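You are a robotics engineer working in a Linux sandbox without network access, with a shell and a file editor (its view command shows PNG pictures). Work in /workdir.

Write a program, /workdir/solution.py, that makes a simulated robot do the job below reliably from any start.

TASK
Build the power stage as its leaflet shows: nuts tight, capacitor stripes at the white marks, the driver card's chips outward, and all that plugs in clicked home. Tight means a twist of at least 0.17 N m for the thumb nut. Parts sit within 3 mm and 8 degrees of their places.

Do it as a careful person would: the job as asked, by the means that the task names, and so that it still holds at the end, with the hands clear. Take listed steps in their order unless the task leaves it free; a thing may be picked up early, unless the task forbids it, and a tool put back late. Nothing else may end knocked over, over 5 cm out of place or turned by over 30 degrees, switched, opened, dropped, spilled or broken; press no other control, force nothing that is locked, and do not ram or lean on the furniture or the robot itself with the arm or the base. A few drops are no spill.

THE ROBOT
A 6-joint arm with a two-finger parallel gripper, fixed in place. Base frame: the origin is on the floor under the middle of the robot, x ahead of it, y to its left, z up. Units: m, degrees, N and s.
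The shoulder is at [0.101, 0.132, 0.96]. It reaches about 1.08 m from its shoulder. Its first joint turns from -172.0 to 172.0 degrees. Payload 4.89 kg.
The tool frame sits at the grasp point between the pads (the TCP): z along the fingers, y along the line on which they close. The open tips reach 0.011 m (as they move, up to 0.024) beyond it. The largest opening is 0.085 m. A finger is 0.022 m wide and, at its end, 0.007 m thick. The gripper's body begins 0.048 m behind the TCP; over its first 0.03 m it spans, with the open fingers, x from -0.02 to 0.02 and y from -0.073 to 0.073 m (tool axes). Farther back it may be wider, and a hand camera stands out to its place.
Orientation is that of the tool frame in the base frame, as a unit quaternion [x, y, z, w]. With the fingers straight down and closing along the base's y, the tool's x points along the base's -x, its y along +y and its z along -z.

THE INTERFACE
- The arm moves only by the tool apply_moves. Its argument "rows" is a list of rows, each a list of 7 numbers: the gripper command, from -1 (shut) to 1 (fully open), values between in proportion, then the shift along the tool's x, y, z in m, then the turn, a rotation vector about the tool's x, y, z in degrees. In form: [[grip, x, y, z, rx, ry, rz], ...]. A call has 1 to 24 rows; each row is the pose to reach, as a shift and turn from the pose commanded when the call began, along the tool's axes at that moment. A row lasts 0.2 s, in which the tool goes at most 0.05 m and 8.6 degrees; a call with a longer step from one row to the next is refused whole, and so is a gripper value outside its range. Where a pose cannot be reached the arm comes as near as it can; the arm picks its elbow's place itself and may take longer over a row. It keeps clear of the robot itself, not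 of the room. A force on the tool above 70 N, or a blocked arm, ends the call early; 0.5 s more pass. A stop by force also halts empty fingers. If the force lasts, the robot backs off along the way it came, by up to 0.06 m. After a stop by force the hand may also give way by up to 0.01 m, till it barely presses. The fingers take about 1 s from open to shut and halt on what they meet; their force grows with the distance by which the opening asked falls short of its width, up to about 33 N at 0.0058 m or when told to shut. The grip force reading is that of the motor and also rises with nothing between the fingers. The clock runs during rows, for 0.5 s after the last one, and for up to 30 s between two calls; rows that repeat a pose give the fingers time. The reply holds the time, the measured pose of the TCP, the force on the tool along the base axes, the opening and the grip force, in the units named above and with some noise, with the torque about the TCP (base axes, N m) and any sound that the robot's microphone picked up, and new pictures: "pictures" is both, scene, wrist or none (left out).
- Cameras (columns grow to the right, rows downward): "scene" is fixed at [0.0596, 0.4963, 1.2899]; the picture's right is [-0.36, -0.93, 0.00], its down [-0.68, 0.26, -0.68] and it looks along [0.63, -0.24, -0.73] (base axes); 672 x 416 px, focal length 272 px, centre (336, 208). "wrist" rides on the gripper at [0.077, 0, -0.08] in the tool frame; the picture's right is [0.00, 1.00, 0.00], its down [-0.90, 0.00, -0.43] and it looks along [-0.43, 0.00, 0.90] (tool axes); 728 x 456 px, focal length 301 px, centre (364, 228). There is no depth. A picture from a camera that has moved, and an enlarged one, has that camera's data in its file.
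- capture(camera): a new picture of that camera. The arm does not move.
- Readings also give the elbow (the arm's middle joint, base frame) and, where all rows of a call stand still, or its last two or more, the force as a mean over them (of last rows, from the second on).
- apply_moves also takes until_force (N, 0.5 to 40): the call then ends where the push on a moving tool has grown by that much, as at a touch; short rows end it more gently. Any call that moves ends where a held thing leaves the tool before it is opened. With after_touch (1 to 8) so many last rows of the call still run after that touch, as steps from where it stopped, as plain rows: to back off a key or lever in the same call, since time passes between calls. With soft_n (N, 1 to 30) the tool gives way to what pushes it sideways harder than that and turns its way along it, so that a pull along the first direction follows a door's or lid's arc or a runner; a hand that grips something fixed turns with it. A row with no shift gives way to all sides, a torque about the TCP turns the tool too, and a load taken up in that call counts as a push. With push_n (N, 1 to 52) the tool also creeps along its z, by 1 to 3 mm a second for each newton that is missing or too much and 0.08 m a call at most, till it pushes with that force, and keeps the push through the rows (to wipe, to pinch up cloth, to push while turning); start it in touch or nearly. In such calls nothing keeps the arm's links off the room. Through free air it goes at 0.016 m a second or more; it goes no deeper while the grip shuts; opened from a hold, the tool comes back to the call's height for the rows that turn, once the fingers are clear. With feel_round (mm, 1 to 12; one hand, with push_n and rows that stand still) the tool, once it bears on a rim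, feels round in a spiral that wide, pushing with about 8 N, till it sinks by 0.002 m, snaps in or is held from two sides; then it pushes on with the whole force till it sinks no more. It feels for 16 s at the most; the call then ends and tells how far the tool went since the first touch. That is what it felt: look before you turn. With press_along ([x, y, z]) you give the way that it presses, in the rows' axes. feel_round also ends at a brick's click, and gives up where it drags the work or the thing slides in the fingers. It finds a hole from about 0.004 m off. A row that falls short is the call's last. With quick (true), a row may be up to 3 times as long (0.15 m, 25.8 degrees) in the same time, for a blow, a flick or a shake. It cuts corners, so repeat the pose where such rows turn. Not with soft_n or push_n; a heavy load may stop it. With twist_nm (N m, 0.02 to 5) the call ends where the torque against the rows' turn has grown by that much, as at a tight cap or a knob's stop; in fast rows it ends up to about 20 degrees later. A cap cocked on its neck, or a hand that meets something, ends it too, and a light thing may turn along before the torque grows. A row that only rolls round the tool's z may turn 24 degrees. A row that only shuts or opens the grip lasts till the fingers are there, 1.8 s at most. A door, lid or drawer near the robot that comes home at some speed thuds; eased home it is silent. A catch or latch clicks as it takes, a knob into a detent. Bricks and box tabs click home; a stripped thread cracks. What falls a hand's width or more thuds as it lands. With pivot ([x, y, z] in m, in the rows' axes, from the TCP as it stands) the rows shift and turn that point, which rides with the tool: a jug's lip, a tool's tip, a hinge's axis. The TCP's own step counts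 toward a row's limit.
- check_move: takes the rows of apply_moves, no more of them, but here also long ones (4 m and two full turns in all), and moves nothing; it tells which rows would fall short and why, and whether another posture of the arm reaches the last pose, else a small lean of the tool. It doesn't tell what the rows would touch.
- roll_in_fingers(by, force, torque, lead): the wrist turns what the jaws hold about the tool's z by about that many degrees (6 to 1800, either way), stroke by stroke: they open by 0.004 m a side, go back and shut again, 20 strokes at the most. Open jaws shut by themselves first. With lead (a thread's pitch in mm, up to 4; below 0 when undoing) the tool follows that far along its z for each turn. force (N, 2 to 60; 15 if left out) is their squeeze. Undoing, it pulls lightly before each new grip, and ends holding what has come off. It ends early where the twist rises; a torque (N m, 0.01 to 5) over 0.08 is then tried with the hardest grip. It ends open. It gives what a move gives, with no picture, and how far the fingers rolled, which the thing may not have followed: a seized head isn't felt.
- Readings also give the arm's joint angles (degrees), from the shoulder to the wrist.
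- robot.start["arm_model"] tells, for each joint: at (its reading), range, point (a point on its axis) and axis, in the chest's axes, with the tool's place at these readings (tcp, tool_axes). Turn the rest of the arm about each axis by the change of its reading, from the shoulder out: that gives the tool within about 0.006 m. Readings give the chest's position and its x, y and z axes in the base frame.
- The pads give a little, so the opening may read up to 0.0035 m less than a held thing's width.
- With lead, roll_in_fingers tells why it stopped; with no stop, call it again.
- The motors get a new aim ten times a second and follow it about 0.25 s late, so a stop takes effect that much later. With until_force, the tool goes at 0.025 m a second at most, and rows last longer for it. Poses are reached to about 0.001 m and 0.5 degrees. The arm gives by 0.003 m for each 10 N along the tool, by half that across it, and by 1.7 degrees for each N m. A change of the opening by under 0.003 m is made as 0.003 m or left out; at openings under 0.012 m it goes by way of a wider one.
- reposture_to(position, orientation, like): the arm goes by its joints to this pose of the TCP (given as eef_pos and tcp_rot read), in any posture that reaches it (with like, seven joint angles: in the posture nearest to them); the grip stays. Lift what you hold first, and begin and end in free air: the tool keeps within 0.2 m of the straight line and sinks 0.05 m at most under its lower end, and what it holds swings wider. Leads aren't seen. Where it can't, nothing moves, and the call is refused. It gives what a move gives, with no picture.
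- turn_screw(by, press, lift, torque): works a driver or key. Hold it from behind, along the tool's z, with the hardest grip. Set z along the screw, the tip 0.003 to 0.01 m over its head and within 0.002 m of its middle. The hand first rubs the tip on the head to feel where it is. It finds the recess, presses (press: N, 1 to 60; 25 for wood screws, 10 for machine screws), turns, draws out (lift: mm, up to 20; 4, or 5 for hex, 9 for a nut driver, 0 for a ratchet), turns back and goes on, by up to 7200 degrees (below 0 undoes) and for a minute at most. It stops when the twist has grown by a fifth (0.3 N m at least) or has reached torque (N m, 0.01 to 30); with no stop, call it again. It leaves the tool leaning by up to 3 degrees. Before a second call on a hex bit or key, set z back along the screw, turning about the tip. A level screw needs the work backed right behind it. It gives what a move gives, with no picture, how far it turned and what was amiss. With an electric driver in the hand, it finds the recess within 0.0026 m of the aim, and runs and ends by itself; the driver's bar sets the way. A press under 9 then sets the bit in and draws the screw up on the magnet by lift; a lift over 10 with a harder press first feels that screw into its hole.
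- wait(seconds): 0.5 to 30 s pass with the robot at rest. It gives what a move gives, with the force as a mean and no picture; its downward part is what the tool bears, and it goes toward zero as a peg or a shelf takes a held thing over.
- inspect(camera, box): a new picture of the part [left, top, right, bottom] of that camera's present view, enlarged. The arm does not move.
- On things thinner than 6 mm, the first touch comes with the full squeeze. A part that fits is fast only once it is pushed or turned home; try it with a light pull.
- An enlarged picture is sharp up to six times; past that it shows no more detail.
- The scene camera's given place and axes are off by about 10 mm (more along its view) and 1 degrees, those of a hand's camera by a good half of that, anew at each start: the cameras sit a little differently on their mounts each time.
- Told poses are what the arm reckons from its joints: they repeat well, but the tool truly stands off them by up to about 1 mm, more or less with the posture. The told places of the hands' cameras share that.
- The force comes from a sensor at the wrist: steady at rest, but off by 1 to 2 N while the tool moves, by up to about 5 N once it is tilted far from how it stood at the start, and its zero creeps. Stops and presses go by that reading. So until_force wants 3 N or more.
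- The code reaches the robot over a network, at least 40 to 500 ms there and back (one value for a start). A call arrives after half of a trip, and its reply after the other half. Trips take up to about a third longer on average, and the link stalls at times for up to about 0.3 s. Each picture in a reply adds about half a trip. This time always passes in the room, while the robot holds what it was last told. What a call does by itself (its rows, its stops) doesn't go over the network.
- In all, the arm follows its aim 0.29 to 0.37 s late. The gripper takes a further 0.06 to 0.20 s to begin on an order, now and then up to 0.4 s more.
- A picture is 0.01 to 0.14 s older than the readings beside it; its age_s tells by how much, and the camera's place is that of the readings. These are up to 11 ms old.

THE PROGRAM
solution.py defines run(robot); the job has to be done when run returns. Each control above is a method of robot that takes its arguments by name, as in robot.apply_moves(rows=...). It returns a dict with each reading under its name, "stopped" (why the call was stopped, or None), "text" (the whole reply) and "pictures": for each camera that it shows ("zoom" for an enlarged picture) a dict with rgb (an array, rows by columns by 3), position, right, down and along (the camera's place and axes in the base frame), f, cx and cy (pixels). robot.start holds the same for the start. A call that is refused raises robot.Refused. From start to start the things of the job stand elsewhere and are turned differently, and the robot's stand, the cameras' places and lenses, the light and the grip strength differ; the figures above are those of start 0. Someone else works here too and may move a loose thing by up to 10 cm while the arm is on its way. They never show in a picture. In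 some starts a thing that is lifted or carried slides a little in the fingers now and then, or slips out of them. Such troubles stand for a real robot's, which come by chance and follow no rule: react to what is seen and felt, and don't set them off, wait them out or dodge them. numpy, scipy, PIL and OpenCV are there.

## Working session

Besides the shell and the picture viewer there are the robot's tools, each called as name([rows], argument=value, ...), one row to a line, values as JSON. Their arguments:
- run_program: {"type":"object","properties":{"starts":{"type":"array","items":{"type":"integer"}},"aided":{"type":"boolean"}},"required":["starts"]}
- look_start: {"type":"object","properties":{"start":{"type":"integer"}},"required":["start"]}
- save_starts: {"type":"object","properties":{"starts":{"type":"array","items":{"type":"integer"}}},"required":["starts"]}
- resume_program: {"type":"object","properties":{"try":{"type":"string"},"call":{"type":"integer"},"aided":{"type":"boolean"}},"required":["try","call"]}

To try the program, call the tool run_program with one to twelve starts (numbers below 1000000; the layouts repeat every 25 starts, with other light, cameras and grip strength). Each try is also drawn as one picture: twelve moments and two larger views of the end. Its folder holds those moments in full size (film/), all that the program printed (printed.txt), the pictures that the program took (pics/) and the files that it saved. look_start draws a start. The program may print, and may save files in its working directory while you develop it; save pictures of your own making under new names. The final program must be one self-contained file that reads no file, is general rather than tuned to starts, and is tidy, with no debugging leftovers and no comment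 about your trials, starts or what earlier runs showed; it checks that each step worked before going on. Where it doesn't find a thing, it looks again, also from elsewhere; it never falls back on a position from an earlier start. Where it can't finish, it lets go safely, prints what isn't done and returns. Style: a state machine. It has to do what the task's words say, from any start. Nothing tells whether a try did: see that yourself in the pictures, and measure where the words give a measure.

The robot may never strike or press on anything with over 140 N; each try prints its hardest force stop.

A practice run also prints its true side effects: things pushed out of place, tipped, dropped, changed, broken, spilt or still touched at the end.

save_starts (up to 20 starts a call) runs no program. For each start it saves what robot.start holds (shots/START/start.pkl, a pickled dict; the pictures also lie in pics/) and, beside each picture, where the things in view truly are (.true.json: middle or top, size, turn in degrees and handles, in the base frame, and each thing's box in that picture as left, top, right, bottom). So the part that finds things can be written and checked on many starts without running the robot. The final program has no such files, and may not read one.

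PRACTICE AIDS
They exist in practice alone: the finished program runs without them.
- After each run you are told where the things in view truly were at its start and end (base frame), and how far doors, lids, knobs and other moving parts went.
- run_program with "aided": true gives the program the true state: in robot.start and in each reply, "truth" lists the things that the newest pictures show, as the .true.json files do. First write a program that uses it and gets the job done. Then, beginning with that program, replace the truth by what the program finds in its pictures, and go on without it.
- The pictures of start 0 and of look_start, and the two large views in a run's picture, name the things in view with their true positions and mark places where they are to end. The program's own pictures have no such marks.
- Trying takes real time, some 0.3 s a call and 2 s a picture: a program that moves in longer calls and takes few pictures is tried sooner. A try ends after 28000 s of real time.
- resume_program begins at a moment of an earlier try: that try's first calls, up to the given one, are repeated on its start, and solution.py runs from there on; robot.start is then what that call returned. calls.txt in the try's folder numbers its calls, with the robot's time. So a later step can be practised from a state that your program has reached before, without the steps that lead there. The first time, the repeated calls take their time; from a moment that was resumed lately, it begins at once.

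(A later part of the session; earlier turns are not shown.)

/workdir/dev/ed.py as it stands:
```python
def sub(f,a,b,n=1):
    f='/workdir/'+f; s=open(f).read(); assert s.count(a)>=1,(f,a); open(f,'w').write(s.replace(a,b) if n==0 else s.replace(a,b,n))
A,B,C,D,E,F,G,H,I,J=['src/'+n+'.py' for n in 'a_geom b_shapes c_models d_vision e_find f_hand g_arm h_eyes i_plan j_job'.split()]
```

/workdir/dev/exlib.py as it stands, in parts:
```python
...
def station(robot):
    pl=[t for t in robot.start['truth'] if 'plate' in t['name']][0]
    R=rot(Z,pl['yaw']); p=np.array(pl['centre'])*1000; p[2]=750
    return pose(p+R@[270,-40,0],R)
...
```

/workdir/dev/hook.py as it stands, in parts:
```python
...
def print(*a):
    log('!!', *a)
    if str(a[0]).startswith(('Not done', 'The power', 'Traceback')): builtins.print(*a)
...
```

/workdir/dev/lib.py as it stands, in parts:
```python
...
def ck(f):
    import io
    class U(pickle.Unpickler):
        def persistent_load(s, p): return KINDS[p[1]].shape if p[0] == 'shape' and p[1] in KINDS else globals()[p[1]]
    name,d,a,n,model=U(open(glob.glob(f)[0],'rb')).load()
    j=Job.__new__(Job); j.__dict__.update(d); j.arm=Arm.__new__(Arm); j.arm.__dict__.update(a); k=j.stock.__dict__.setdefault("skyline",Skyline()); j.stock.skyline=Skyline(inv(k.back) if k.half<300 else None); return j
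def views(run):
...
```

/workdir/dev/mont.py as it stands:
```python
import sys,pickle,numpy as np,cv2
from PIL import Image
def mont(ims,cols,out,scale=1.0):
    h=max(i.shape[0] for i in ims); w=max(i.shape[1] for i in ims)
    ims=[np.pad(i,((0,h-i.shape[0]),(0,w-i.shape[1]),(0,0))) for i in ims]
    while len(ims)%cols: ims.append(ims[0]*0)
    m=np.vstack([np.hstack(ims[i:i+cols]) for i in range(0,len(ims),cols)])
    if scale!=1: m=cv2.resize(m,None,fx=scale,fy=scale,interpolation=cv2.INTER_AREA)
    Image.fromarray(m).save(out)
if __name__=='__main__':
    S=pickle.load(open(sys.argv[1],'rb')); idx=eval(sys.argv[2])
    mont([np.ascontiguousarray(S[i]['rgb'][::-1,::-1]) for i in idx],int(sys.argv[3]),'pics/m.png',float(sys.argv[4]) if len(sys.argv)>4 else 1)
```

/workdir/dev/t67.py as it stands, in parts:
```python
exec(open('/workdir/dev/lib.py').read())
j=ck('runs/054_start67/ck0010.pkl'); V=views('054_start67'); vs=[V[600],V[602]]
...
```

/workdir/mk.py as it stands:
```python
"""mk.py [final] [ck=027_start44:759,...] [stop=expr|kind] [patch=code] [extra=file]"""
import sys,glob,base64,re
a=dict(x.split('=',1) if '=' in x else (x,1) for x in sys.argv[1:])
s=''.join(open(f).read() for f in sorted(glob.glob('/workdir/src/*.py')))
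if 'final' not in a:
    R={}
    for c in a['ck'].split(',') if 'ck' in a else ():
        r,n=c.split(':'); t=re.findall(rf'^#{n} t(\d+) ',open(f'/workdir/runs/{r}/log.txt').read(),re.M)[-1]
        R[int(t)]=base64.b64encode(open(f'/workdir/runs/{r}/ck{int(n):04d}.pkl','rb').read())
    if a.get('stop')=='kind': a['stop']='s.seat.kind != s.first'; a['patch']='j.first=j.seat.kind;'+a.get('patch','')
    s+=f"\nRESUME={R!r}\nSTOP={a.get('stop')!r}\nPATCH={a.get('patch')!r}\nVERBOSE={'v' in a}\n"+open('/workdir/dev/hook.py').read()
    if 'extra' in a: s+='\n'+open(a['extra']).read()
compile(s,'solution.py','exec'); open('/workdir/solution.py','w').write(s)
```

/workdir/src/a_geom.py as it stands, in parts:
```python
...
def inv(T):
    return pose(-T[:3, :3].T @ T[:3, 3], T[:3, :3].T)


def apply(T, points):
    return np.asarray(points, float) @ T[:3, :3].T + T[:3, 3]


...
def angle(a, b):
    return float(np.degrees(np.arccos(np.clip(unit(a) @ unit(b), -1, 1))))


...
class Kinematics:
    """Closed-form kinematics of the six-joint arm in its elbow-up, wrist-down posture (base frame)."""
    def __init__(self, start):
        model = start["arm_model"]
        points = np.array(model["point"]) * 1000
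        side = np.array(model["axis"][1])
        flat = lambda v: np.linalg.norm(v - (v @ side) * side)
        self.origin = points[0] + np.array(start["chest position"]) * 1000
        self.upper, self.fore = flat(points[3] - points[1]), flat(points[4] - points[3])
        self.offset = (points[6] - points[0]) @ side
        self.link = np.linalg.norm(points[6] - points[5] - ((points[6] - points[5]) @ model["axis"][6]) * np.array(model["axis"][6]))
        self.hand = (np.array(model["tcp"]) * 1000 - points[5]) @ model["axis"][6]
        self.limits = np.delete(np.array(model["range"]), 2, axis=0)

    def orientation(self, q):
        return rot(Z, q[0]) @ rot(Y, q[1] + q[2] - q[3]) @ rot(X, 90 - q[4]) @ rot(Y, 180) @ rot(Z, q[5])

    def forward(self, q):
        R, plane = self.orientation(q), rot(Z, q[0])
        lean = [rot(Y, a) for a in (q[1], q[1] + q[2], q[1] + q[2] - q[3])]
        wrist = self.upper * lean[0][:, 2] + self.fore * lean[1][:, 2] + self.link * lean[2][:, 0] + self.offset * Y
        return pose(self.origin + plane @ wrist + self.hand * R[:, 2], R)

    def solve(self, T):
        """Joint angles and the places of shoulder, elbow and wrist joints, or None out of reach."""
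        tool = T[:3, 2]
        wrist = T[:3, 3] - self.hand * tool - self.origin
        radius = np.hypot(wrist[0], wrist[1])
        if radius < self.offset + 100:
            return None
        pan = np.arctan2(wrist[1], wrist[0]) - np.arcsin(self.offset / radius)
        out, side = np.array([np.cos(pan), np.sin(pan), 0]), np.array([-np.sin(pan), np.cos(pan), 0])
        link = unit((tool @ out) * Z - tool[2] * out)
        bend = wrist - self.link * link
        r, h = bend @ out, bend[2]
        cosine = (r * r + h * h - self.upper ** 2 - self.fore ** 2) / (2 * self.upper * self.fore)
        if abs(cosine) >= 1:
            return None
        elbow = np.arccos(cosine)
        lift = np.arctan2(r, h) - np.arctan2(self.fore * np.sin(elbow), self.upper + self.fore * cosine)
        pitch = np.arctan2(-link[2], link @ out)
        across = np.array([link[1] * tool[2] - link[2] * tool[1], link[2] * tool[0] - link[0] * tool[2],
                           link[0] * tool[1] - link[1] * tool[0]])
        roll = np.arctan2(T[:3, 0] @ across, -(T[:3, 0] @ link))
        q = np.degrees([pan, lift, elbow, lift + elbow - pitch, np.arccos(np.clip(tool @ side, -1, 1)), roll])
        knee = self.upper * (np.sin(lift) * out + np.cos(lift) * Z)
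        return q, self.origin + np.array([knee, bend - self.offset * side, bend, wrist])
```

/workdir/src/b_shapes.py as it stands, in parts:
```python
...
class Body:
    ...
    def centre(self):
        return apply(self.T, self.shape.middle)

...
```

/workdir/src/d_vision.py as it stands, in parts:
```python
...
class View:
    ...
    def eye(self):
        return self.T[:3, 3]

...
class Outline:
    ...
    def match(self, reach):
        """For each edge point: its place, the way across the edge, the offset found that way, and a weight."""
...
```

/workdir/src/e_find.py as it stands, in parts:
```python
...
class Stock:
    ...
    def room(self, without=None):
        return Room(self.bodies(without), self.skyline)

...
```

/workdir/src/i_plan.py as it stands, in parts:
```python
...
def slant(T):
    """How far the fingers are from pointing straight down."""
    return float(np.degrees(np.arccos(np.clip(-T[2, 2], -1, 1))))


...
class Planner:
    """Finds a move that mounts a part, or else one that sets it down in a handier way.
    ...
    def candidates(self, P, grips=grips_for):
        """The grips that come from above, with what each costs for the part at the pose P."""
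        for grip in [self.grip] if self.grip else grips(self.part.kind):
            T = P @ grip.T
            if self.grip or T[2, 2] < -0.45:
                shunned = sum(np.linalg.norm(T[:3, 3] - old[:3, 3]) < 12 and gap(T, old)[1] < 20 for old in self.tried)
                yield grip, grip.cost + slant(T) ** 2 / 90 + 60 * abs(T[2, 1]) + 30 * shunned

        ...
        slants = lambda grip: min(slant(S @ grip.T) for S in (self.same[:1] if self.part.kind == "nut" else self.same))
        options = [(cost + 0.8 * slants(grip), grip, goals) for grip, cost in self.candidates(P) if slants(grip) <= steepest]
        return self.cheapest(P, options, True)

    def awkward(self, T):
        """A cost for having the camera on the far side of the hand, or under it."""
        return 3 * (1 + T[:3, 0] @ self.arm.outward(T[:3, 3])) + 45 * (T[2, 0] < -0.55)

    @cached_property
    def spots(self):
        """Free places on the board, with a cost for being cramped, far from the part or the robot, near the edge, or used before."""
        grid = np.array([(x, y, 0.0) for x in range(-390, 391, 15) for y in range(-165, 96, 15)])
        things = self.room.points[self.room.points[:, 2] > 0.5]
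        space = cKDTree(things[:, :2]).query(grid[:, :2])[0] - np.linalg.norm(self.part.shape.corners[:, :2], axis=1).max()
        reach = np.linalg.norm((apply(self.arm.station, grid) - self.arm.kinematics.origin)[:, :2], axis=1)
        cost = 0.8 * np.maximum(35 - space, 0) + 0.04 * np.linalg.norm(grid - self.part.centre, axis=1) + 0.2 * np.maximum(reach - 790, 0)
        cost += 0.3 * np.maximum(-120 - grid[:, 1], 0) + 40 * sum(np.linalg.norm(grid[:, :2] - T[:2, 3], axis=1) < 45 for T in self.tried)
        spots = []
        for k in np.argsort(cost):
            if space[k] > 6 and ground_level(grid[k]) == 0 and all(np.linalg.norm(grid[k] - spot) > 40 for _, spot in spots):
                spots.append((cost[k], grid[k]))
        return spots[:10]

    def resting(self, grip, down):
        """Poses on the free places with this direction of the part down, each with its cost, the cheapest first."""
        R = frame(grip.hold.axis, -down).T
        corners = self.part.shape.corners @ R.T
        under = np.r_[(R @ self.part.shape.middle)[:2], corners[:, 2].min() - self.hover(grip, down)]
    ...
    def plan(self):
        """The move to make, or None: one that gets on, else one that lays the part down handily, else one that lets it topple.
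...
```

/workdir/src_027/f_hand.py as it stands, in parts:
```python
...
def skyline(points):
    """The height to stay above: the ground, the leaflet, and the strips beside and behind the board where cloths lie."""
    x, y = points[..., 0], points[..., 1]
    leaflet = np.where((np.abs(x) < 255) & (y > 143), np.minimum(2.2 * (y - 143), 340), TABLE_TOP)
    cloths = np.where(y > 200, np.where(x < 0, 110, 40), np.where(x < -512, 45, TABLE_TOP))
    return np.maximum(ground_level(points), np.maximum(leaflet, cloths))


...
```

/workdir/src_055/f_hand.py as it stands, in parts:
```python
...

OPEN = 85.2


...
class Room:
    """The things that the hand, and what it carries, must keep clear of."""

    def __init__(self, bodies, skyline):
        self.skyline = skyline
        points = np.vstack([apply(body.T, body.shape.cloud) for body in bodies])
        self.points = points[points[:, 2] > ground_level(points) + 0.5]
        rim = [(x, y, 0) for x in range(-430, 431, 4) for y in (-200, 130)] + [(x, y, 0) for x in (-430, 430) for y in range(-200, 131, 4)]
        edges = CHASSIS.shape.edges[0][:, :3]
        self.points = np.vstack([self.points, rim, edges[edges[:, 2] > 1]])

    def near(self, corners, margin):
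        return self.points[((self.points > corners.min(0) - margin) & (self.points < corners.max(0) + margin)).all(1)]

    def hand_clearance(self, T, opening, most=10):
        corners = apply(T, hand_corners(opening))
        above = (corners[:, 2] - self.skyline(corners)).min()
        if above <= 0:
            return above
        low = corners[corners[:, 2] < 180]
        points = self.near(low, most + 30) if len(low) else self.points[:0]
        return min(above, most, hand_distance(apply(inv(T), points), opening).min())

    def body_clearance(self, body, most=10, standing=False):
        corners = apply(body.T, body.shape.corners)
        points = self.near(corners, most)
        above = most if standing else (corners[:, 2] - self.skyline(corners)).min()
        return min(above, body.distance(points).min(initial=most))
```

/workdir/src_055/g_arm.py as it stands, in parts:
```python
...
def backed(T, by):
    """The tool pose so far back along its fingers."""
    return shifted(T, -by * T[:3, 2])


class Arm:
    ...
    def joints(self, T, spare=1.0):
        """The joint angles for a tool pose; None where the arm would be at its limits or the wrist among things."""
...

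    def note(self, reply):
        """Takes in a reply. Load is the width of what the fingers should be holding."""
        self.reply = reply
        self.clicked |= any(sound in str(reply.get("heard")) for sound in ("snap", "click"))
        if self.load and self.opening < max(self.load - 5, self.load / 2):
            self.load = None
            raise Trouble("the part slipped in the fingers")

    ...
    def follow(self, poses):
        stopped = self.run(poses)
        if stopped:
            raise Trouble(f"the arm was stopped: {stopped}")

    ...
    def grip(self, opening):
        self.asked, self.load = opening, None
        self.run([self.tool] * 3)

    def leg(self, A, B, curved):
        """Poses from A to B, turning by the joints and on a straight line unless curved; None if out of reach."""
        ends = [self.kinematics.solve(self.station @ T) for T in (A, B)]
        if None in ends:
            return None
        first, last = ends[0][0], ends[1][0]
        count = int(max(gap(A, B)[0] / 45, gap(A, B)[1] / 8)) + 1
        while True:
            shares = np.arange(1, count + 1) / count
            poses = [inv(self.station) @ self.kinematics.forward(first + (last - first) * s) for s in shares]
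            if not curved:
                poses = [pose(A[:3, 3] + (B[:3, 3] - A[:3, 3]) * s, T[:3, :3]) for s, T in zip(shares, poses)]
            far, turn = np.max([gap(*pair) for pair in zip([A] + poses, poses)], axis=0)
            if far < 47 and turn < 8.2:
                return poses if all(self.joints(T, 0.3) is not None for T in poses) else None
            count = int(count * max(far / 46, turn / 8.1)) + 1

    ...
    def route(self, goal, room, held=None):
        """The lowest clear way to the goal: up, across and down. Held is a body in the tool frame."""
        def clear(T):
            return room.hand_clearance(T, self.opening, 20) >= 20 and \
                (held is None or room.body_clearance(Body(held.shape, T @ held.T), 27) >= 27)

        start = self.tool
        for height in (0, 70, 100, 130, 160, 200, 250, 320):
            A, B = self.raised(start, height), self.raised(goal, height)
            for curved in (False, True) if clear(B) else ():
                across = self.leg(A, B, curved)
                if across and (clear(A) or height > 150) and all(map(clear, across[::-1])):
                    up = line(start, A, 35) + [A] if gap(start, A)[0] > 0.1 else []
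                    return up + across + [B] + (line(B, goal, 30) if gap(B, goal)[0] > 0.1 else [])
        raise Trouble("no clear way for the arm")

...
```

View /workdir/runs/058_start515/film.png

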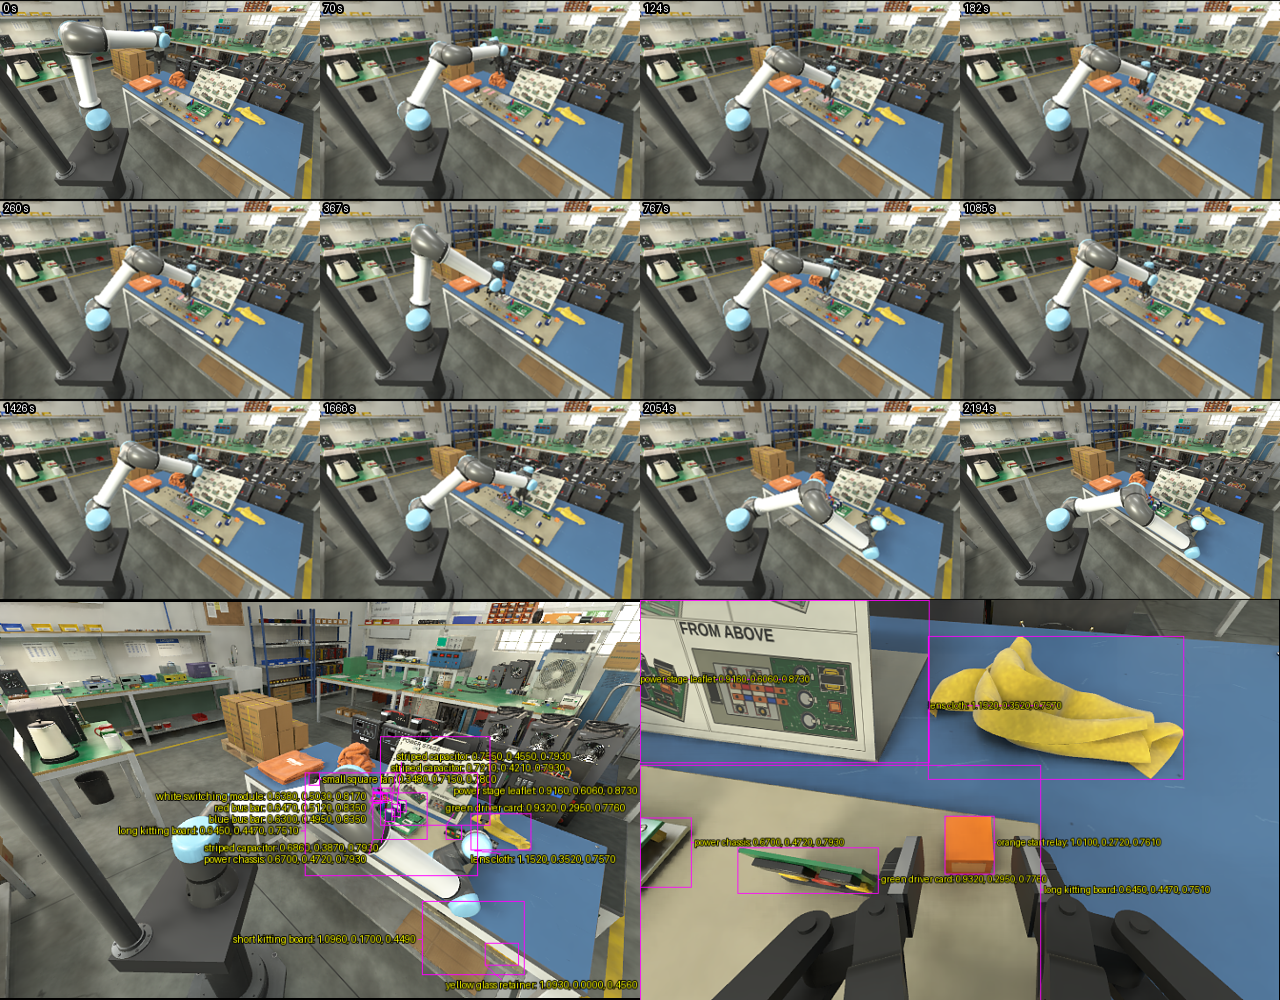

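```bash
cd /workdir && grep -n "joints(\|\.solve(" src/*.py dev/*.py | cut -c1-190; ls -d runs/*_start15 runs/*_start40 runs/*_start65; grep -n "LOCATE relay" runs/*_start15/log.txt runs/*_start40/log.txt runs/054_start65/log.txt | head -20; sed -n '/^#7[45][0-9] .*LOCATE relay/,/^#79/p' runs/054_start65/log.txt | grep -v "dump failed" | cut -c1-200 | head -50
```

```text
src/d_vision.py:143:        x = np.linalg.solve(A.T @ (A * w[:, None]) + stiffness, A.T @ (w * offset) - stiffness @ slack)
src/g_arm.py:47:    def joints(self, T, spare=1.0):
src/g_arm.py:49:        solved = self.kinematics.solve(self.station @ T)
src/g_arm.py:118:        ends = [self.kinematics.solve(self.station @ T) for T in (A, B)]
src/g_arm.py:130:                return poses if all(self.joints(T, 0.3) is not None for T in poses) else None
src/g_arm.py:138:            if self.joints(drawn, 0.6) is not None:
src/i_plan.py:149:        return all(self.arm.joints(at) is not None for at in (T, backed(T, self.APPROACH), shifted(T, 30 * Z)))
src/j_job.py:75:                if arm.joints(T) is not None and room.hand_clearance(T, OPEN, 22) >= 22:
src/j_job.py:433:        poses = [T for T in poses if arm.joints(T) is not None and room.hand_clearance(T, arm.opening + 8) > 2
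dev/e3.py:5:    g=pose([-60,0,170],frame(X,-Z)@rot(Z,180)); print(arm.joints(g),file=L)
dev/exlib.py:9:        r=s.k.solve(s.S@T)
dev/exlib.py:24:        A=s.T; qa=s.k.solve(s.S@A)[0]; qb=s.q(T)
dev/fit0.py:39:            w=W/(1+((B-A@x)/(reach*.5))**2); H=A.T@(A*w[:,None])+np.diag([.3]*3+[1e6 if upright else .03]*2+[.03]); x=np.linalg.solve(H,A.T@(w*B))
dev/fit0.py:50:            w=W[j]/(1+((r[j]-A@x)/sg)**2)**2; H=A.T@(A*w[:,None])+np.eye(6)*.2; x=np.linalg.solve(H,A.T@(w*r[j]))
dev/t39.py:10:        rows.append((round(d.min(),1),P.reachable(T),[j.arm.joints(at) is not None for at in (T, backed(T, 45), shifted(T, 30 * Z))],round(slant(T)),cs[k].round().tolist(),T[:3
dev/t67.py:19:        q=[K.solve(j.arm.station@a) for a in (T,backed(T,45),shifted(T,30*Z))]
dev/t_reach.py:13:            s=[arm.kinematics.solve(arm.station@at) for at in (T,backed(T,45))]
dev/x_fan.py:8:            if arm.joints(T) is not None: s.look_from(T, 4, 150)
dev/x_fan.py:13:                Ts = [(T, row) for T, row in zip(Ts, (100, 150, 200, 250, 300) * 3) if arm.joints(T) is not None and room.hand_clearance(T, OPEN, 22) >= 22]
runs/008_start15
runs/022_start15
runs/023_start15
runs/044_start40
runs/054_start65
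runs/022_start15/log.txt:401:#459 t1702 LOCATE relay
runs/022_start15/log.txt:414:#477 t1742 LOCATE relay
runs/022_start15/log.txt:427:#494 t1779 LOCATE relay
runs/022_start15/log.txt:487:#552 t1896 LOCATE relay
runs/023_start15/log.txt:8:#20 t38 LOCATE relay
runs/023_start15/log.txt:13:#26 t83 LOCATE relay
runs/023_start15/log.txt:18:#32 t97 LOCATE relay
runs/023_start15/log.txt:23:#38 t111 LOCATE relay
runs/023_start15/log.txt:28:#44 t124 LOCATE relay
runs/023_start15/log.txt:33:#50 t137 LOCATE relay
runs/023_start15/log.txt:38:#56 t149 LOCATE relay
runs/023_start15/log.txt:43:#62 t161 LOCATE relay
runs/023_start15/log.txt:48:#68 t174 LOCATE relay
runs/023_start15/log.txt:53:#74 t188 LOCATE relay
runs/023_start15/log.txt:66:#91 t224 LOCATE relay
runs/023_start15/log.txt:79:#108 t258 LOCATE relay
runs/044_start40/log.txt:545:#627 t1988 LOCATE relay
runs/044_start40/log.txt:559:#644 t2023 LOCATE relay
runs/044_start40/log.txt:573:#662 t2058 LOCATE relay
runs/054_start65/log.txt:898:#754 t2308 LOCATE relay
#754 t2308 LOCATE relay
   relay [381.99  98.46  11.5 ] tilt 90.2 e1.00 c2.93 -> w28 o33 60>30 cost 130 goal [285. -75.   0.]
#758 t2316 GRASP relay
   seen relay #760 ok d[-0.11 -0.37 -0.01] r0.0 e1.00 c2.53 a1.30
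   #762 apply_moves {'until_force': 7} p[392.4   55.32  60.53] F[ 0.   1.7 -1.4] w32.8 stopped in row 4: the arm was blocked (forearm on something outside); the commanded pose is now the measured one 
!! GRASP: the fingers met something beside the relay
#762 t2330 RECOVER relay
   #763 apply_moves {} p[392.4   55.32  60.73] F[ 0.14  1.56 -1.4 ] w40.8  {'hardest press of base, trunk or arm so far': '78 N', 'stops so far': 1}
   #764 apply_moves {'until_force': 15} p[398.61  17.    82.33] F[ 0.    1.41 -1.5 ] w40.8  {'hardest press of base, trunk or arm so far': '78 N', 'stops so far': 1}
#764 t2334 CHOOSE relay
#764 t2334 LOCATE relay
   #765 apply_moves {} p[328.49  86.32 141.93] F[-1.13  0.    0.4 ] w85.1  {'hardest press of base, trunk or arm so far': '78 N', 'stops so far': 1}
   #767 apply_moves {} p[379.73  34.19 199.83] F[-0.21  0.78 -0.7 ] w85.1  {'hardest press of base, trunk or arm so far': '78 N', 'stops so far': 1}
   relay [382.    98.58  11.63] tilt 90.3 e0.99 c2.90 -> w28 o33 60>30 cost 167 goal [285. -75.   0.]
#768 t2342 GRASP relay
   #769 apply_moves {} p[392.82  36.09  70.23] F[-0.42  1.13 -1.2 ] w85.1  {'hardest press of base, trunk or arm so far': '78 N', 'stops so far': 1}
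   #770 apply_moves {} p[392.6   35.88  44.83] F[-0.42  1.7  -1.3 ] w85.1  {'hardest press of base, trunk or arm so far': '78 N', 'stops so far': 1}
   seen relay #771 ok d[ 0.24 -0.5  -0.01] r0.0 e1.00 c2.53 a1.30
   #772 apply_moves {} p[392.6   35.88  44.63] F[-0.21  1.2  -1.  ] w32.8  {'hardest press of base, trunk or arm so far': '78 N', 'stops so far': 1}
   #773 apply_moves {'until_force': 7} p[389.    52.78  59.13] F[-0.49  1.34 -1.8 ] w32.8 stopped in row 4: the arm was blocked (forearm on something outside); the commanded pose is now the measured o
!! GRASP: the fingers met something beside the relay
#773 t2358 RECOVER relay
   #774 apply_moves {} p[389.    52.78  59.13] F[-0.49  1.2  -1.7 ] w40.8  {'hardest press of base, trunk or arm so far': '78 N', 'stops so far': 2}
   #775 apply_moves {'until_force': 15} p[394.43  14.1   81.13] F[-0.64  1.91 -1.6 ] w40.8  {'hardest press of base, trunk or arm so far': '78 N', 'stops so far': 2}
#775 t2362 CHOOSE relay
#775 t2362 LOCATE relay
   #776 apply_moves {} p[333.93  72.81 142.13] F[-0.92  0.5  -0.3 ] w85.1  {'hardest press of base, trunk or arm so far': '78 N', 'stops so far': 2}
   #778 apply_moves {} p[363.7   71.88 148.23] F[-1.34  0.21 -0.4 ] w85.1  {'hardest press of base, trunk or arm so far': '78 N', 'stops so far': 2}
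   relay [382.22  98.66  10.89] tilt 90.2 e0.96 c2.65 -> w30 o44 30>30 cost 58 goal [275.25 -63.38  11.  ]
#779 t2369 GRASP relay
   #780 apply_moves {} p[349.14  92.54  68.93] F[-1.56  0.28  0.7 ] w85.1  {'hardest press of base, trunk or arm so far': '78 N', 'stops so far': 2}
   seen relay #781 ok d[ 0.16 -0.11  0.02] r0.0 e1.00 c2.86 a1.31
   #782 apply_moves {} p[349.14  92.54  68.83] F[-1.41  0.28  0.8 ] w43.5  {'hardest press of base, trunk or arm so far': '78 N', 'stops so far': 2}
   #783 apply_moves {'until_force': 7} p[368.94  96.21  34.43] F[-1.98  0.43  0.4 ] w43.5  {'hardest press of base, trunk or arm so far': '78 N', 'stops so far': 2}
   #784 apply_moves {'until_force': 7} p[371.13  96.98  29.33] F[-1.77  0.35  0.5 ] w43.5  {'hardest press of base, trunk or arm so far': '78 N', 'stops so far': 2}
   #785 apply_moves {} p[370.85  97.26  29.73] F[-1.41  0.42  0.9 ] w30.1  {'hardest press of base, trunk or arm so far': '78 N', 'stops so far': 2}
   w30.0 held [ 0. -0. -0.] r[0. 0. 0.] at [382.38  98.55  10.91]
#785 t2385 LIFT relay
   #786 apply_moves {'until_force': 10} p[371.13  96.56  51.23] F[-1.56  0.85 -0.2 ] w30.1  {'hardest press of base, trunk or arm so far': '78 N', 'stops so far': 2}
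#786 t2387 SET_DOWN relay
   #787 apply_moves {} p[276.8  -81.81  61.13] F[-1.13  0.71  0.3 ] w30.1  {'hardest press of base, trunk or arm so far': '78 N', 'stops so far': 2}
   sight #788 moved [ 0.57 -0.46 -0.22] r[-0.03  0.05  0.05] e0.96
   #789 apply_moves {'until_force': 6} p[276.24 -81.1   35.33] F[-1.27  0.28  0.4 ] w30.1  {'hardest press of base, trunk or arm so far': '78 N', 'stops so far': 2}
   #790 apply_moves {'until_force': 4} p[276.38 -81.24  30.13] F[-0.85  0.85  1.3 ] w30.1 stopped in row 7: F was asked; the commanded pose now lies on the row's line, as far along as the tool got {'h
   let go at [275.54 -63.19  11.14] r[85.92 30.96 31.56]
   #791 apply_moves {} p[276.31 -81.17  30.13] F[-1.06  0.64  0.4 ] w36.0  {'hardest press of base, trunk or arm so far': '78 N', 'stops so far': 2}
   #792 apply_moves {} p[258.34 -95.73  68.53] F[-1.34  0.5  -0.1 ] w36.0  {'hardest press of base, trunk or arm so far': '78 N', 'stops so far': 2}
#792 t2400 LOCATE relay
```

```bash
cd /workdir && cp -r src src_057 && python3 - <<'E'
exec(open('/workdir/dev/ed.py').read())
sub(A,'''        self.limits = np.delete(np.array(model["range"]), 2, axis=0)
''','''        self.limits = np.delete(np.array(model["range"]), 2, axis=0)
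        self.along_links = np.vstack([np.linspace(a + 20 / length * (a - b), b + 20 / length * (b - a), 9)
                                      for a, b, length in zip(np.eye(4), np.eye(4)[1:], (self.fore, self.offset, self.link))])
''')
sub(A,'"""Joint angles and the places of shoulder, elbow and wrist joints, or None out of reach."""','"""Joint angles, and points along the axes of the forearm and of the wrist\'s housings; None out of reach."""')
sub(A,'return q, self.origin + np.array([knee, bend - self.offset * side, bend, wrist])','return q, self.origin + self.along_links @ [knee, bend - self.offset * side, bend, wrist]')
sub(F,'OPEN = 85.2\n','OPEN, LINK_RADIUS = 85.2, 45.0\n')
sub(F,'"""The things that the hand, and what it carries, must keep clear of."""','"""The things that the arm, the hand and what it carries must keep clear of."""')
sub(F,'''    def near(self, corners, margin):''','''    @cached_property
    def tree(self):
        return cKDTree(self.points, balanced_tree=False)

    def link_clearance(self, axes, most=30):
        """The clearance of the arm's links, which are given by points along their axes."""
        under = np.vstack([axes, axes + LINK_RADIUS * Y]) - LINK_RADIUS * Z
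        above, low = (under[:, 2] - self.skyline(under)).min(), axes[axes[:, 2] < 220]
        beside = self.tree.query(low, distance_upper_bound=LINK_RADIUS + most)[0].min() - LINK_RADIUS if len(low) else most
        return min(above, beside, most)

    def near(self, corners, margin):''')
s=open('/workdir/'+G).read(); a=s.index('    def joints(self'); b=s.index('    def note(self')
s=s[:a]+'''    def reaches(self, T, room=None, margin=10, spare=1.0):
        """Whether the arm can hold the tool pose away from its limits, with its links so far clear of the room."""
        solved = self.kinematics.solve(self.station @ T)
        if solved is None:
            return False
        (q, links), limits, margins = solved, self.kinematics.limits, np.array([3, 3, 14, 3, 3, 5]) * spare
        if (q < limits[:, 0] + margins).any() or (q > limits[:, 1] - margins).any() or abs(q[4] - 90) > 72 - 6 * spare:
            return False
        return room is None or room.link_clearance(apply(inv(self.station), links)) >= margin

'''+s[b:]; open('/workdir/'+G,'w').write(s)
sub(G,'''    def leg(self, A, B, curved):
        """Poses from A to B, turning by the joints and on a straight line unless curved; None if out of reach."""''','''    def leg(self, A, B, curved, room):
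        """Poses from A to B, turning by the joints and on a straight line unless curved; None if the arm cannot follow."""''')
sub(G,'all(self.joints(T, 0.3) is not None for T in poses)','all(self.reaches(T, room, 20, 0.3) for T in poses)')
sub(G,'if self.joints(drawn, 0.6) is not None:','if self.reaches(drawn, spare=0.6):')
sub(G,'self.leg(A, B, curved)','self.leg(A, B, curved, room)')
sub(I,'all(self.arm.joints(at) is not None for at in','all(self.arm.reaches(at, self.room) for at in')
sub(J,'if arm.joints(T) is not None and room.hand_clearance(T, OPEN, 22) >= 22:','if arm.reaches(T, room, 22) and room.hand_clearance(T, OPEN, 22) >= 22:')
sub(J,'if arm.joints(T) is not None and room.hand_clearance(T, arm.opening + 8) > 2','if arm.reaches(T, room) and room.hand_clearance(T, arm.opening + 8) > 2')
sub(I,'''                yield grip, grip.cost + slant(T) ** 2 / 90 + 60 * abs(T[2, 1]) + 30 * shunned''','''                if self.grip or shunned < 3:
                    yield grip, grip.cost + slant(T) ** 2 / 90 + 60 * abs(T[2, 1]) + 30 * shunned''')
E
sed -n '/def in_the_way/,/return None/p' src/j_job.py; grep -n "tried" src/*.py | cut -c1-170
```

```text
    def in_the_way(self, part):
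        """A loose neighbour that has to be moved before the part can be taken, or None."""
        spacing = lambda other: other.distance(apply(part.T, part.shape.cloud)).min()
        near = sorted((other for other in self.stock.loose if other is not part and spacing(other) < 90), key=spacing)
        near = [other for other in near if other.kind not in ("plate", "card")]
        for away in [[other] for other in near] + [near]:
            stock = Stock([other for other in self.stock.loose if other not in away], self.stock.mounted, self.stock.skyline)
            if Planner(self.arm, stock, part, self.seat if part.kind == self.seat.kind else None).plan():
                for other in filter(self.plan, away):
                    return other
        return None
src/i_plan.py:140:    It shuns the tool poses that have been tried. A part that is in the fingers already comes with its grip.
src/i_plan.py:144:    def __init__(self, arm, stock, part, seat, tried=(), grip=None, least=0.8):
src/i_plan.py:145:        self.arm, self.stock, self.part, self.seat, self.tried, self.grip = arm, stock, part, seat, tried, grip
src/i_plan.py:219:                shunned = sum(np.linalg.norm(T[:3, 3] - old[:3, 3]) < 12 and gap(T, old)[1] < 20 for old in self.tried)
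src/i_plan.py:246:        cost += 0.3 * np.maximum(-120 - grid[:, 1], 0) + 40 * sum(np.linalg.norm(grid[:, :2] - T[:2, 3], axis=1) < 45 for T in self.tried)
src/i_plan.py:305:        move, stuck = self.forward(P), len(self.tried) % 4 == 3
src/j_job.py:40:        self.views, self.searched, self.tried = [], [], []
src/j_job.py:154:        return Planner(self.arm, self.stock, part, self.seat if part.kind == self.seat.kind else None, self.tried, grip).plan()
src/j_job.py:185:        self.move = self.move or Planner(self.arm, stock, part, None, self.tried).snatch()
src/j_job.py:204:        self.tried.append(part.T @ grip.T)
src/j_job.py:221:        self.tried.pop()
src/j_job.py:241:            self.tried.append(start)
src/j_job.py:335:        self.tried.append(arm.tool)
src/j_job.py:406:        seat.part, self.troubles, self.tried = part, 0, []
```

```bash
cd /workdir && python3 - <<'E'
exec(open('/workdir/dev/ed.py').read())
sub(J,'''        near = sorted((other for other in self.stock.loose if other is not part and spacing(other) < 90), key=spacing)
        near = [other for other in near if other.kind not in ("plate", "card")]
        for away in [[other] for other in near] + [near]:''','''        near = sorted((other for other in self.stock.loose if other is not part and spacing(other) < 330), key=spacing)
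        near = [other for other in near if other.kind not in ("plate", "card")]
        for away in [[other] for other in near] + [[other for other in near if spacing(other) < 90]]:''')
sub(J,'''Planner(self.arm, stock, part, self.seat if part.kind == self.seat.kind else None).plan():''','''Planner(self.arm, stock, part, self.seat if part.kind == self.seat.kind else None, self.tried).plan():''')
s=open('dev/lib.py').read()
s=s.replace("k=j.stock.__dict__.setdefault(","j.arm.kinematics=Kinematics(dict(arm_model=model,**{'chest position':[0,0,.96]})); k=j.stock.__dict__.setdefault(")
open('dev/lib.py','w').write(s)
E
cat > dev/t15.py <<'E'
exec(open('/workdir/dev/lib.py').read())
j=ck('runs/044_start40/ck0627.pkl'); arm=j.arm
print([(p.kind,p.centre.round()) for p in j.stock.loose]); room=j.stock.room()
for q in ([-6.3,71.6,57.6,169.8,40,138.6],[-5.2,71.6,55.1,168.7,40.7,139.8],[-4.8,72.4,53.8,168.4,40.9,140.1]):
    T=inv(arm.station)@arm.kinematics.forward(np.array(q)); 
    for b in (0,-10,-20,-30,-45):
        L=apply(inv(arm.station),arm.kinematics.solve(arm.station@backed(T,b))[1]); print(round(room.link_clearance(L,100),1),round(L[:,2].min()),end=' | ')
    print()
p=[p for p in j.stock.loose if p.kind=='relay'][0]
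t=time.time(); m=j.plan(p); print(m and (m.grip.hold.width,m.opening,slant(p.T@m.grip.T),slant(m.goal@m.grip.T),m.seated,m.cost,angle(m.goal[:3,2],Z)),time.time()-t)
L=apply(inv(arm.station),arm.kinematics.solve(arm.station@p.T@m.grip.T)[1]); print(room.link_clearance(L,100))
E
python3 dev/t15.py; python3 dev/t67.py | sed -n '1,3p'
```

```text
[('card', array([308.,  59.,  29.])), ('fan', array([-403.,  -55.,   29.])), ('relay', array([382.,  99.,  11.])), ('transformer', array([ 368., -228.,   32.]))]
-22.8 83 | -28.5 78 | -32.0 72 | -32.0 66 | -30.5 58 | 
-11.7 97 | -16.1 91 | -17.7 85 | -15.7 80 | -16.7 72 | 
-14.0 94 | -16.6 88 | -15.9 82 | -14.3 77 | -16.0 69 | 
(30, 44, 30.132684375004622, 29.99999999999998, False, np.float64(55.8906950025584), 90.0) 0.8118035793304443
100
relay [453.713  10.133   1.784] [[-0.14, 0.0, 0.99], [0.99, 0.01, 0.14], [-0.01, 1.0, -0.0]] 0.9818183183670044
reach 1020.6179467349501 [ 0.589  0.808 -0.   ]
(28, 42, 49.783157005483645, 49.78315700548365, False, np.float64(123.8325157439096), 90.21820425035062) 2.071906328201294
```

```bash
cd /workdir && cat > dev/t_ck.py <<'E'
"""replans at every GRASP checkpoint of the newest run of each layout"""
exec(open('/workdir/dev/lib.py').read())
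import re
from multiprocessing import Pool
L={}
for r in sorted(glob.glob('runs/0[2-5]*_start*')):
    if int(r[5:8])>=26 and os.path.exists(r+'/log.txt') and int(r[5:8])!=54:
        t=open(r+'/log.txt').read()
        if t.startswith('#0') or 'CALIBRATE' in t[:200]:
            if 'built' in t: L[int(r.split('start')[1])%25]=r
jobs=[(r,int(n)) for r in L.values() for n in re.findall(r'^#(\d+) t\d+ GRASP',open(r+'/log.txt').read(),re.M)]
def job(a):
    r,n=a
    try: j=ck(f'{r}/ck{n:04d}.pkl')
    except Exception as e: return None
    m=j.move; p=j.part
    if m is None or p not in j.stock.loose: return None
    room=j.stock.room(p); arm=j.arm; c=[]
    for T in [p.T@m.grip.T]+([m.goal@m.grip.T] if m.goal is not None else []):
        s=arm.kinematics.solve(arm.station@T); c.append(round(room.link_clearance(apply(inv(arm.station),s[1]),100)))
    if min(c)>=12: return (r,n,min(c),'same')
    new=j.plan(p)
    return (r,n,min(c),p.kind,c,round(m.cost),m.seated,new and (round(new.cost),new.seated,round(angle(new.goal[:3,2],Z))))
with Pool(2) as P: out=[o for o in P.map(job,jobs,4) if o]
print(len(L),len(out),np.histogram([o[2] for o in out],[-99,0,10,20,30,50,99,101])[0])
for o in out:
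    if o[3]!='same': print(o)
E
time python3 dev/t_ck.py
```

```text
20 651 [  2   1   4   2  16  97 529]
('runs/049_start51', 316, 1, 'capacitor', [100, 1], 46, False, (48, False, 0))
('runs/027_start43', 184, 11, 'nut', [100, 11], 59, True, (59, True, 0))
('runs/049_start55', 403, -9, 'relay', [100, -9], 55, False, (61, False, 0))
('runs/049_start60', 333, -6, 'capacitor', [100, -6], 44, False, (49, False, 0))
('runs/044_start39', 146, 10, 'nut', [100, 10], 64, True, (64, True, 0))
real	0m6.592s
user	0m10.605s
sys	0m1.111s
```

```bash
cd /workdir && echo "arm presses:"; grep -l "hardest press" runs/*/log.txt | tr '\n' ' '; echo; python3 - <<'E'
import glob,re,collections
C=collections.defaultdict(list)
for f in sorted(glob.glob('runs/0[2-5]*/log.txt')):
    if int(f[5:8])<26: continue
    for l in open(f):
        m=re.match(r'\s+#(\d+) (\w+) (\{.*?\}) p\[.*?\] F\[.*?\] w[\d.]+ (.*)',l)
        if m and m.group(4).strip():
            k=re.sub(r'-?[\d.]+','N',m.group(4).strip())[:150]; C[k].append(f[5:-8]+'#'+m.group(1))
for k,v in sorted(C.items(),key=lambda kv:-len(kv[1])): print(len(v),k,v[:2] if len(v)<30 else '')
E
```

```text
arm presses:
runs/048_start41/log.txt runs/054_start65/log.txt 
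1300 stopped in row N: F was asked; the commanded pose now lies on the row's line, as far along as the tool got 
549 {'fingers rolled': N, 'strokes': N} 
392 {'stops so far': 'N, the hardest at N N'} 
306 stopped in row N: F was asked; the commanded pose now lies on the row's line, as far along as the tool got {'heard': 'snap'} 
183 the twist at the wrist rose to the torque asked for {'fingers rolled': N, 'strokes': N} 
116 {'hardest press of base, trunk or arm so far': 'N N', 'stops so far': N} 
70 {'heard': 'snap'} 
46 stopped in row N: it sank and bears again, or is held from two sides; the commanded pose is now the measured one {'the tool went since the first touch 
36 stopped in row N: the held thing left the tool; the commanded pose is now the measured one 
34 {'heard': 'thud'} 
26 stopped in row N: F was asked; the commanded pose now lies on the row's line, as far along as the tool got {'stops so far': 'N, the hardest at N N'} ['027_start32#848', '027_start32#885']
17 {'hardest press of base, trunk or arm so far': 'N N', 'stops so far': 'N, the hardest at N N'} ['048_start41#772', '048_start41#773']
15 {'the tool went since the first touch': [N, N, N]} ['027_start32#776', '027_start32#791']
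9 {'out of reach, approached as far as the arm can': 'row N (row N: joint N at its end (N is at the shoulder); short by N m and N degrees)'} ['026_start19#108', '026_start19#110']
7 stopped in row N: F was asked; the commanded pose now lies on the row's line, as far along as the tool got {'hardest press of base, trunk or arm so fa ['048_start41#793', '054_start65#790']
4 stopped in row N: the held thing left the tool; the commanded pose is now the measured one {'heard': 'thud'} ['026_start1#457', '026_start6#553']
3 stopped in row N: F was asked; the commanded pose now lies on the row's line, as far along as the tool got {'heard': 'pop', 'stops so far': 'N, the ha ['027_start32#1233', '027_start32#1304']
3 stopped in row N: F was asked; the commanded pose now lies on the row's line, as far along as the tool got {'heard': 'snap', 'hardest press of base, t ['048_start41#794', '054_start65#830']
2 stopped in row N: F was asked; the commanded pose now lies on the row's line, as far along as the tool got {'heard': 'snap', 'stops so far': 'N, the h ['027_start32#1276', '027_start32#1331']
2 {'heard': 'thud, thud'} ['044_start40#701', '049_start52#304']
2 stopped in row N: the arm was blocked (forearm on something outside); the commanded pose is now the measured one {'the forearm leant on something, up  ['054_start65#762', '054_start65#773']
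1 {'heard': 'pop'} ['026_start13#427']
1 stopped in row N: the force on the tool passed its limit at N N (the readings are from after the stop); the commanded pose is now the measured one {'s ['027_start32#844']
1 {'the tool went since the first touch': [N, N, N], 'stops so far': 'N, the hardest at N N'} ['027_start32#886']
1 {'heard': 'snap', 'hardest press of base, trunk or arm so far': 'N N', 'stops so far': N} ['054_start65#871']
```

```bash
cd /workdir && python3 mk.py && cat rep.py
```

```text
"""rep.py RUN : troubles of each start"""
import sys,glob,re
for r in sorted(glob.glob(f'/workdir/runs/{sys.argv[1]}*'),key=lambda r:int(r.split('start')[1])):
    L=open(r+'/log.txt').read().splitlines(); cur=''; out=[]; wi=[]
    for l in L:
        if l.startswith('#'): cur=l
        elif l.startswith('!!'): out.append(f"  {cur.split()[0]} {' '.join(cur.split()[3:])}: {l[3:110]}")
        elif 'feel_round' in l: wi.append(cur.split()[0]+cur.split()[-1][:5])
    print(r.split('/')[-1],cur,'| work_in',' '.join(wi)); print('\n'.join(out[:int(sys.argv[2]) if len(sys.argv)>2 else 7]+(['  ...',out[-1]] if len(out)>7 else [])))
```

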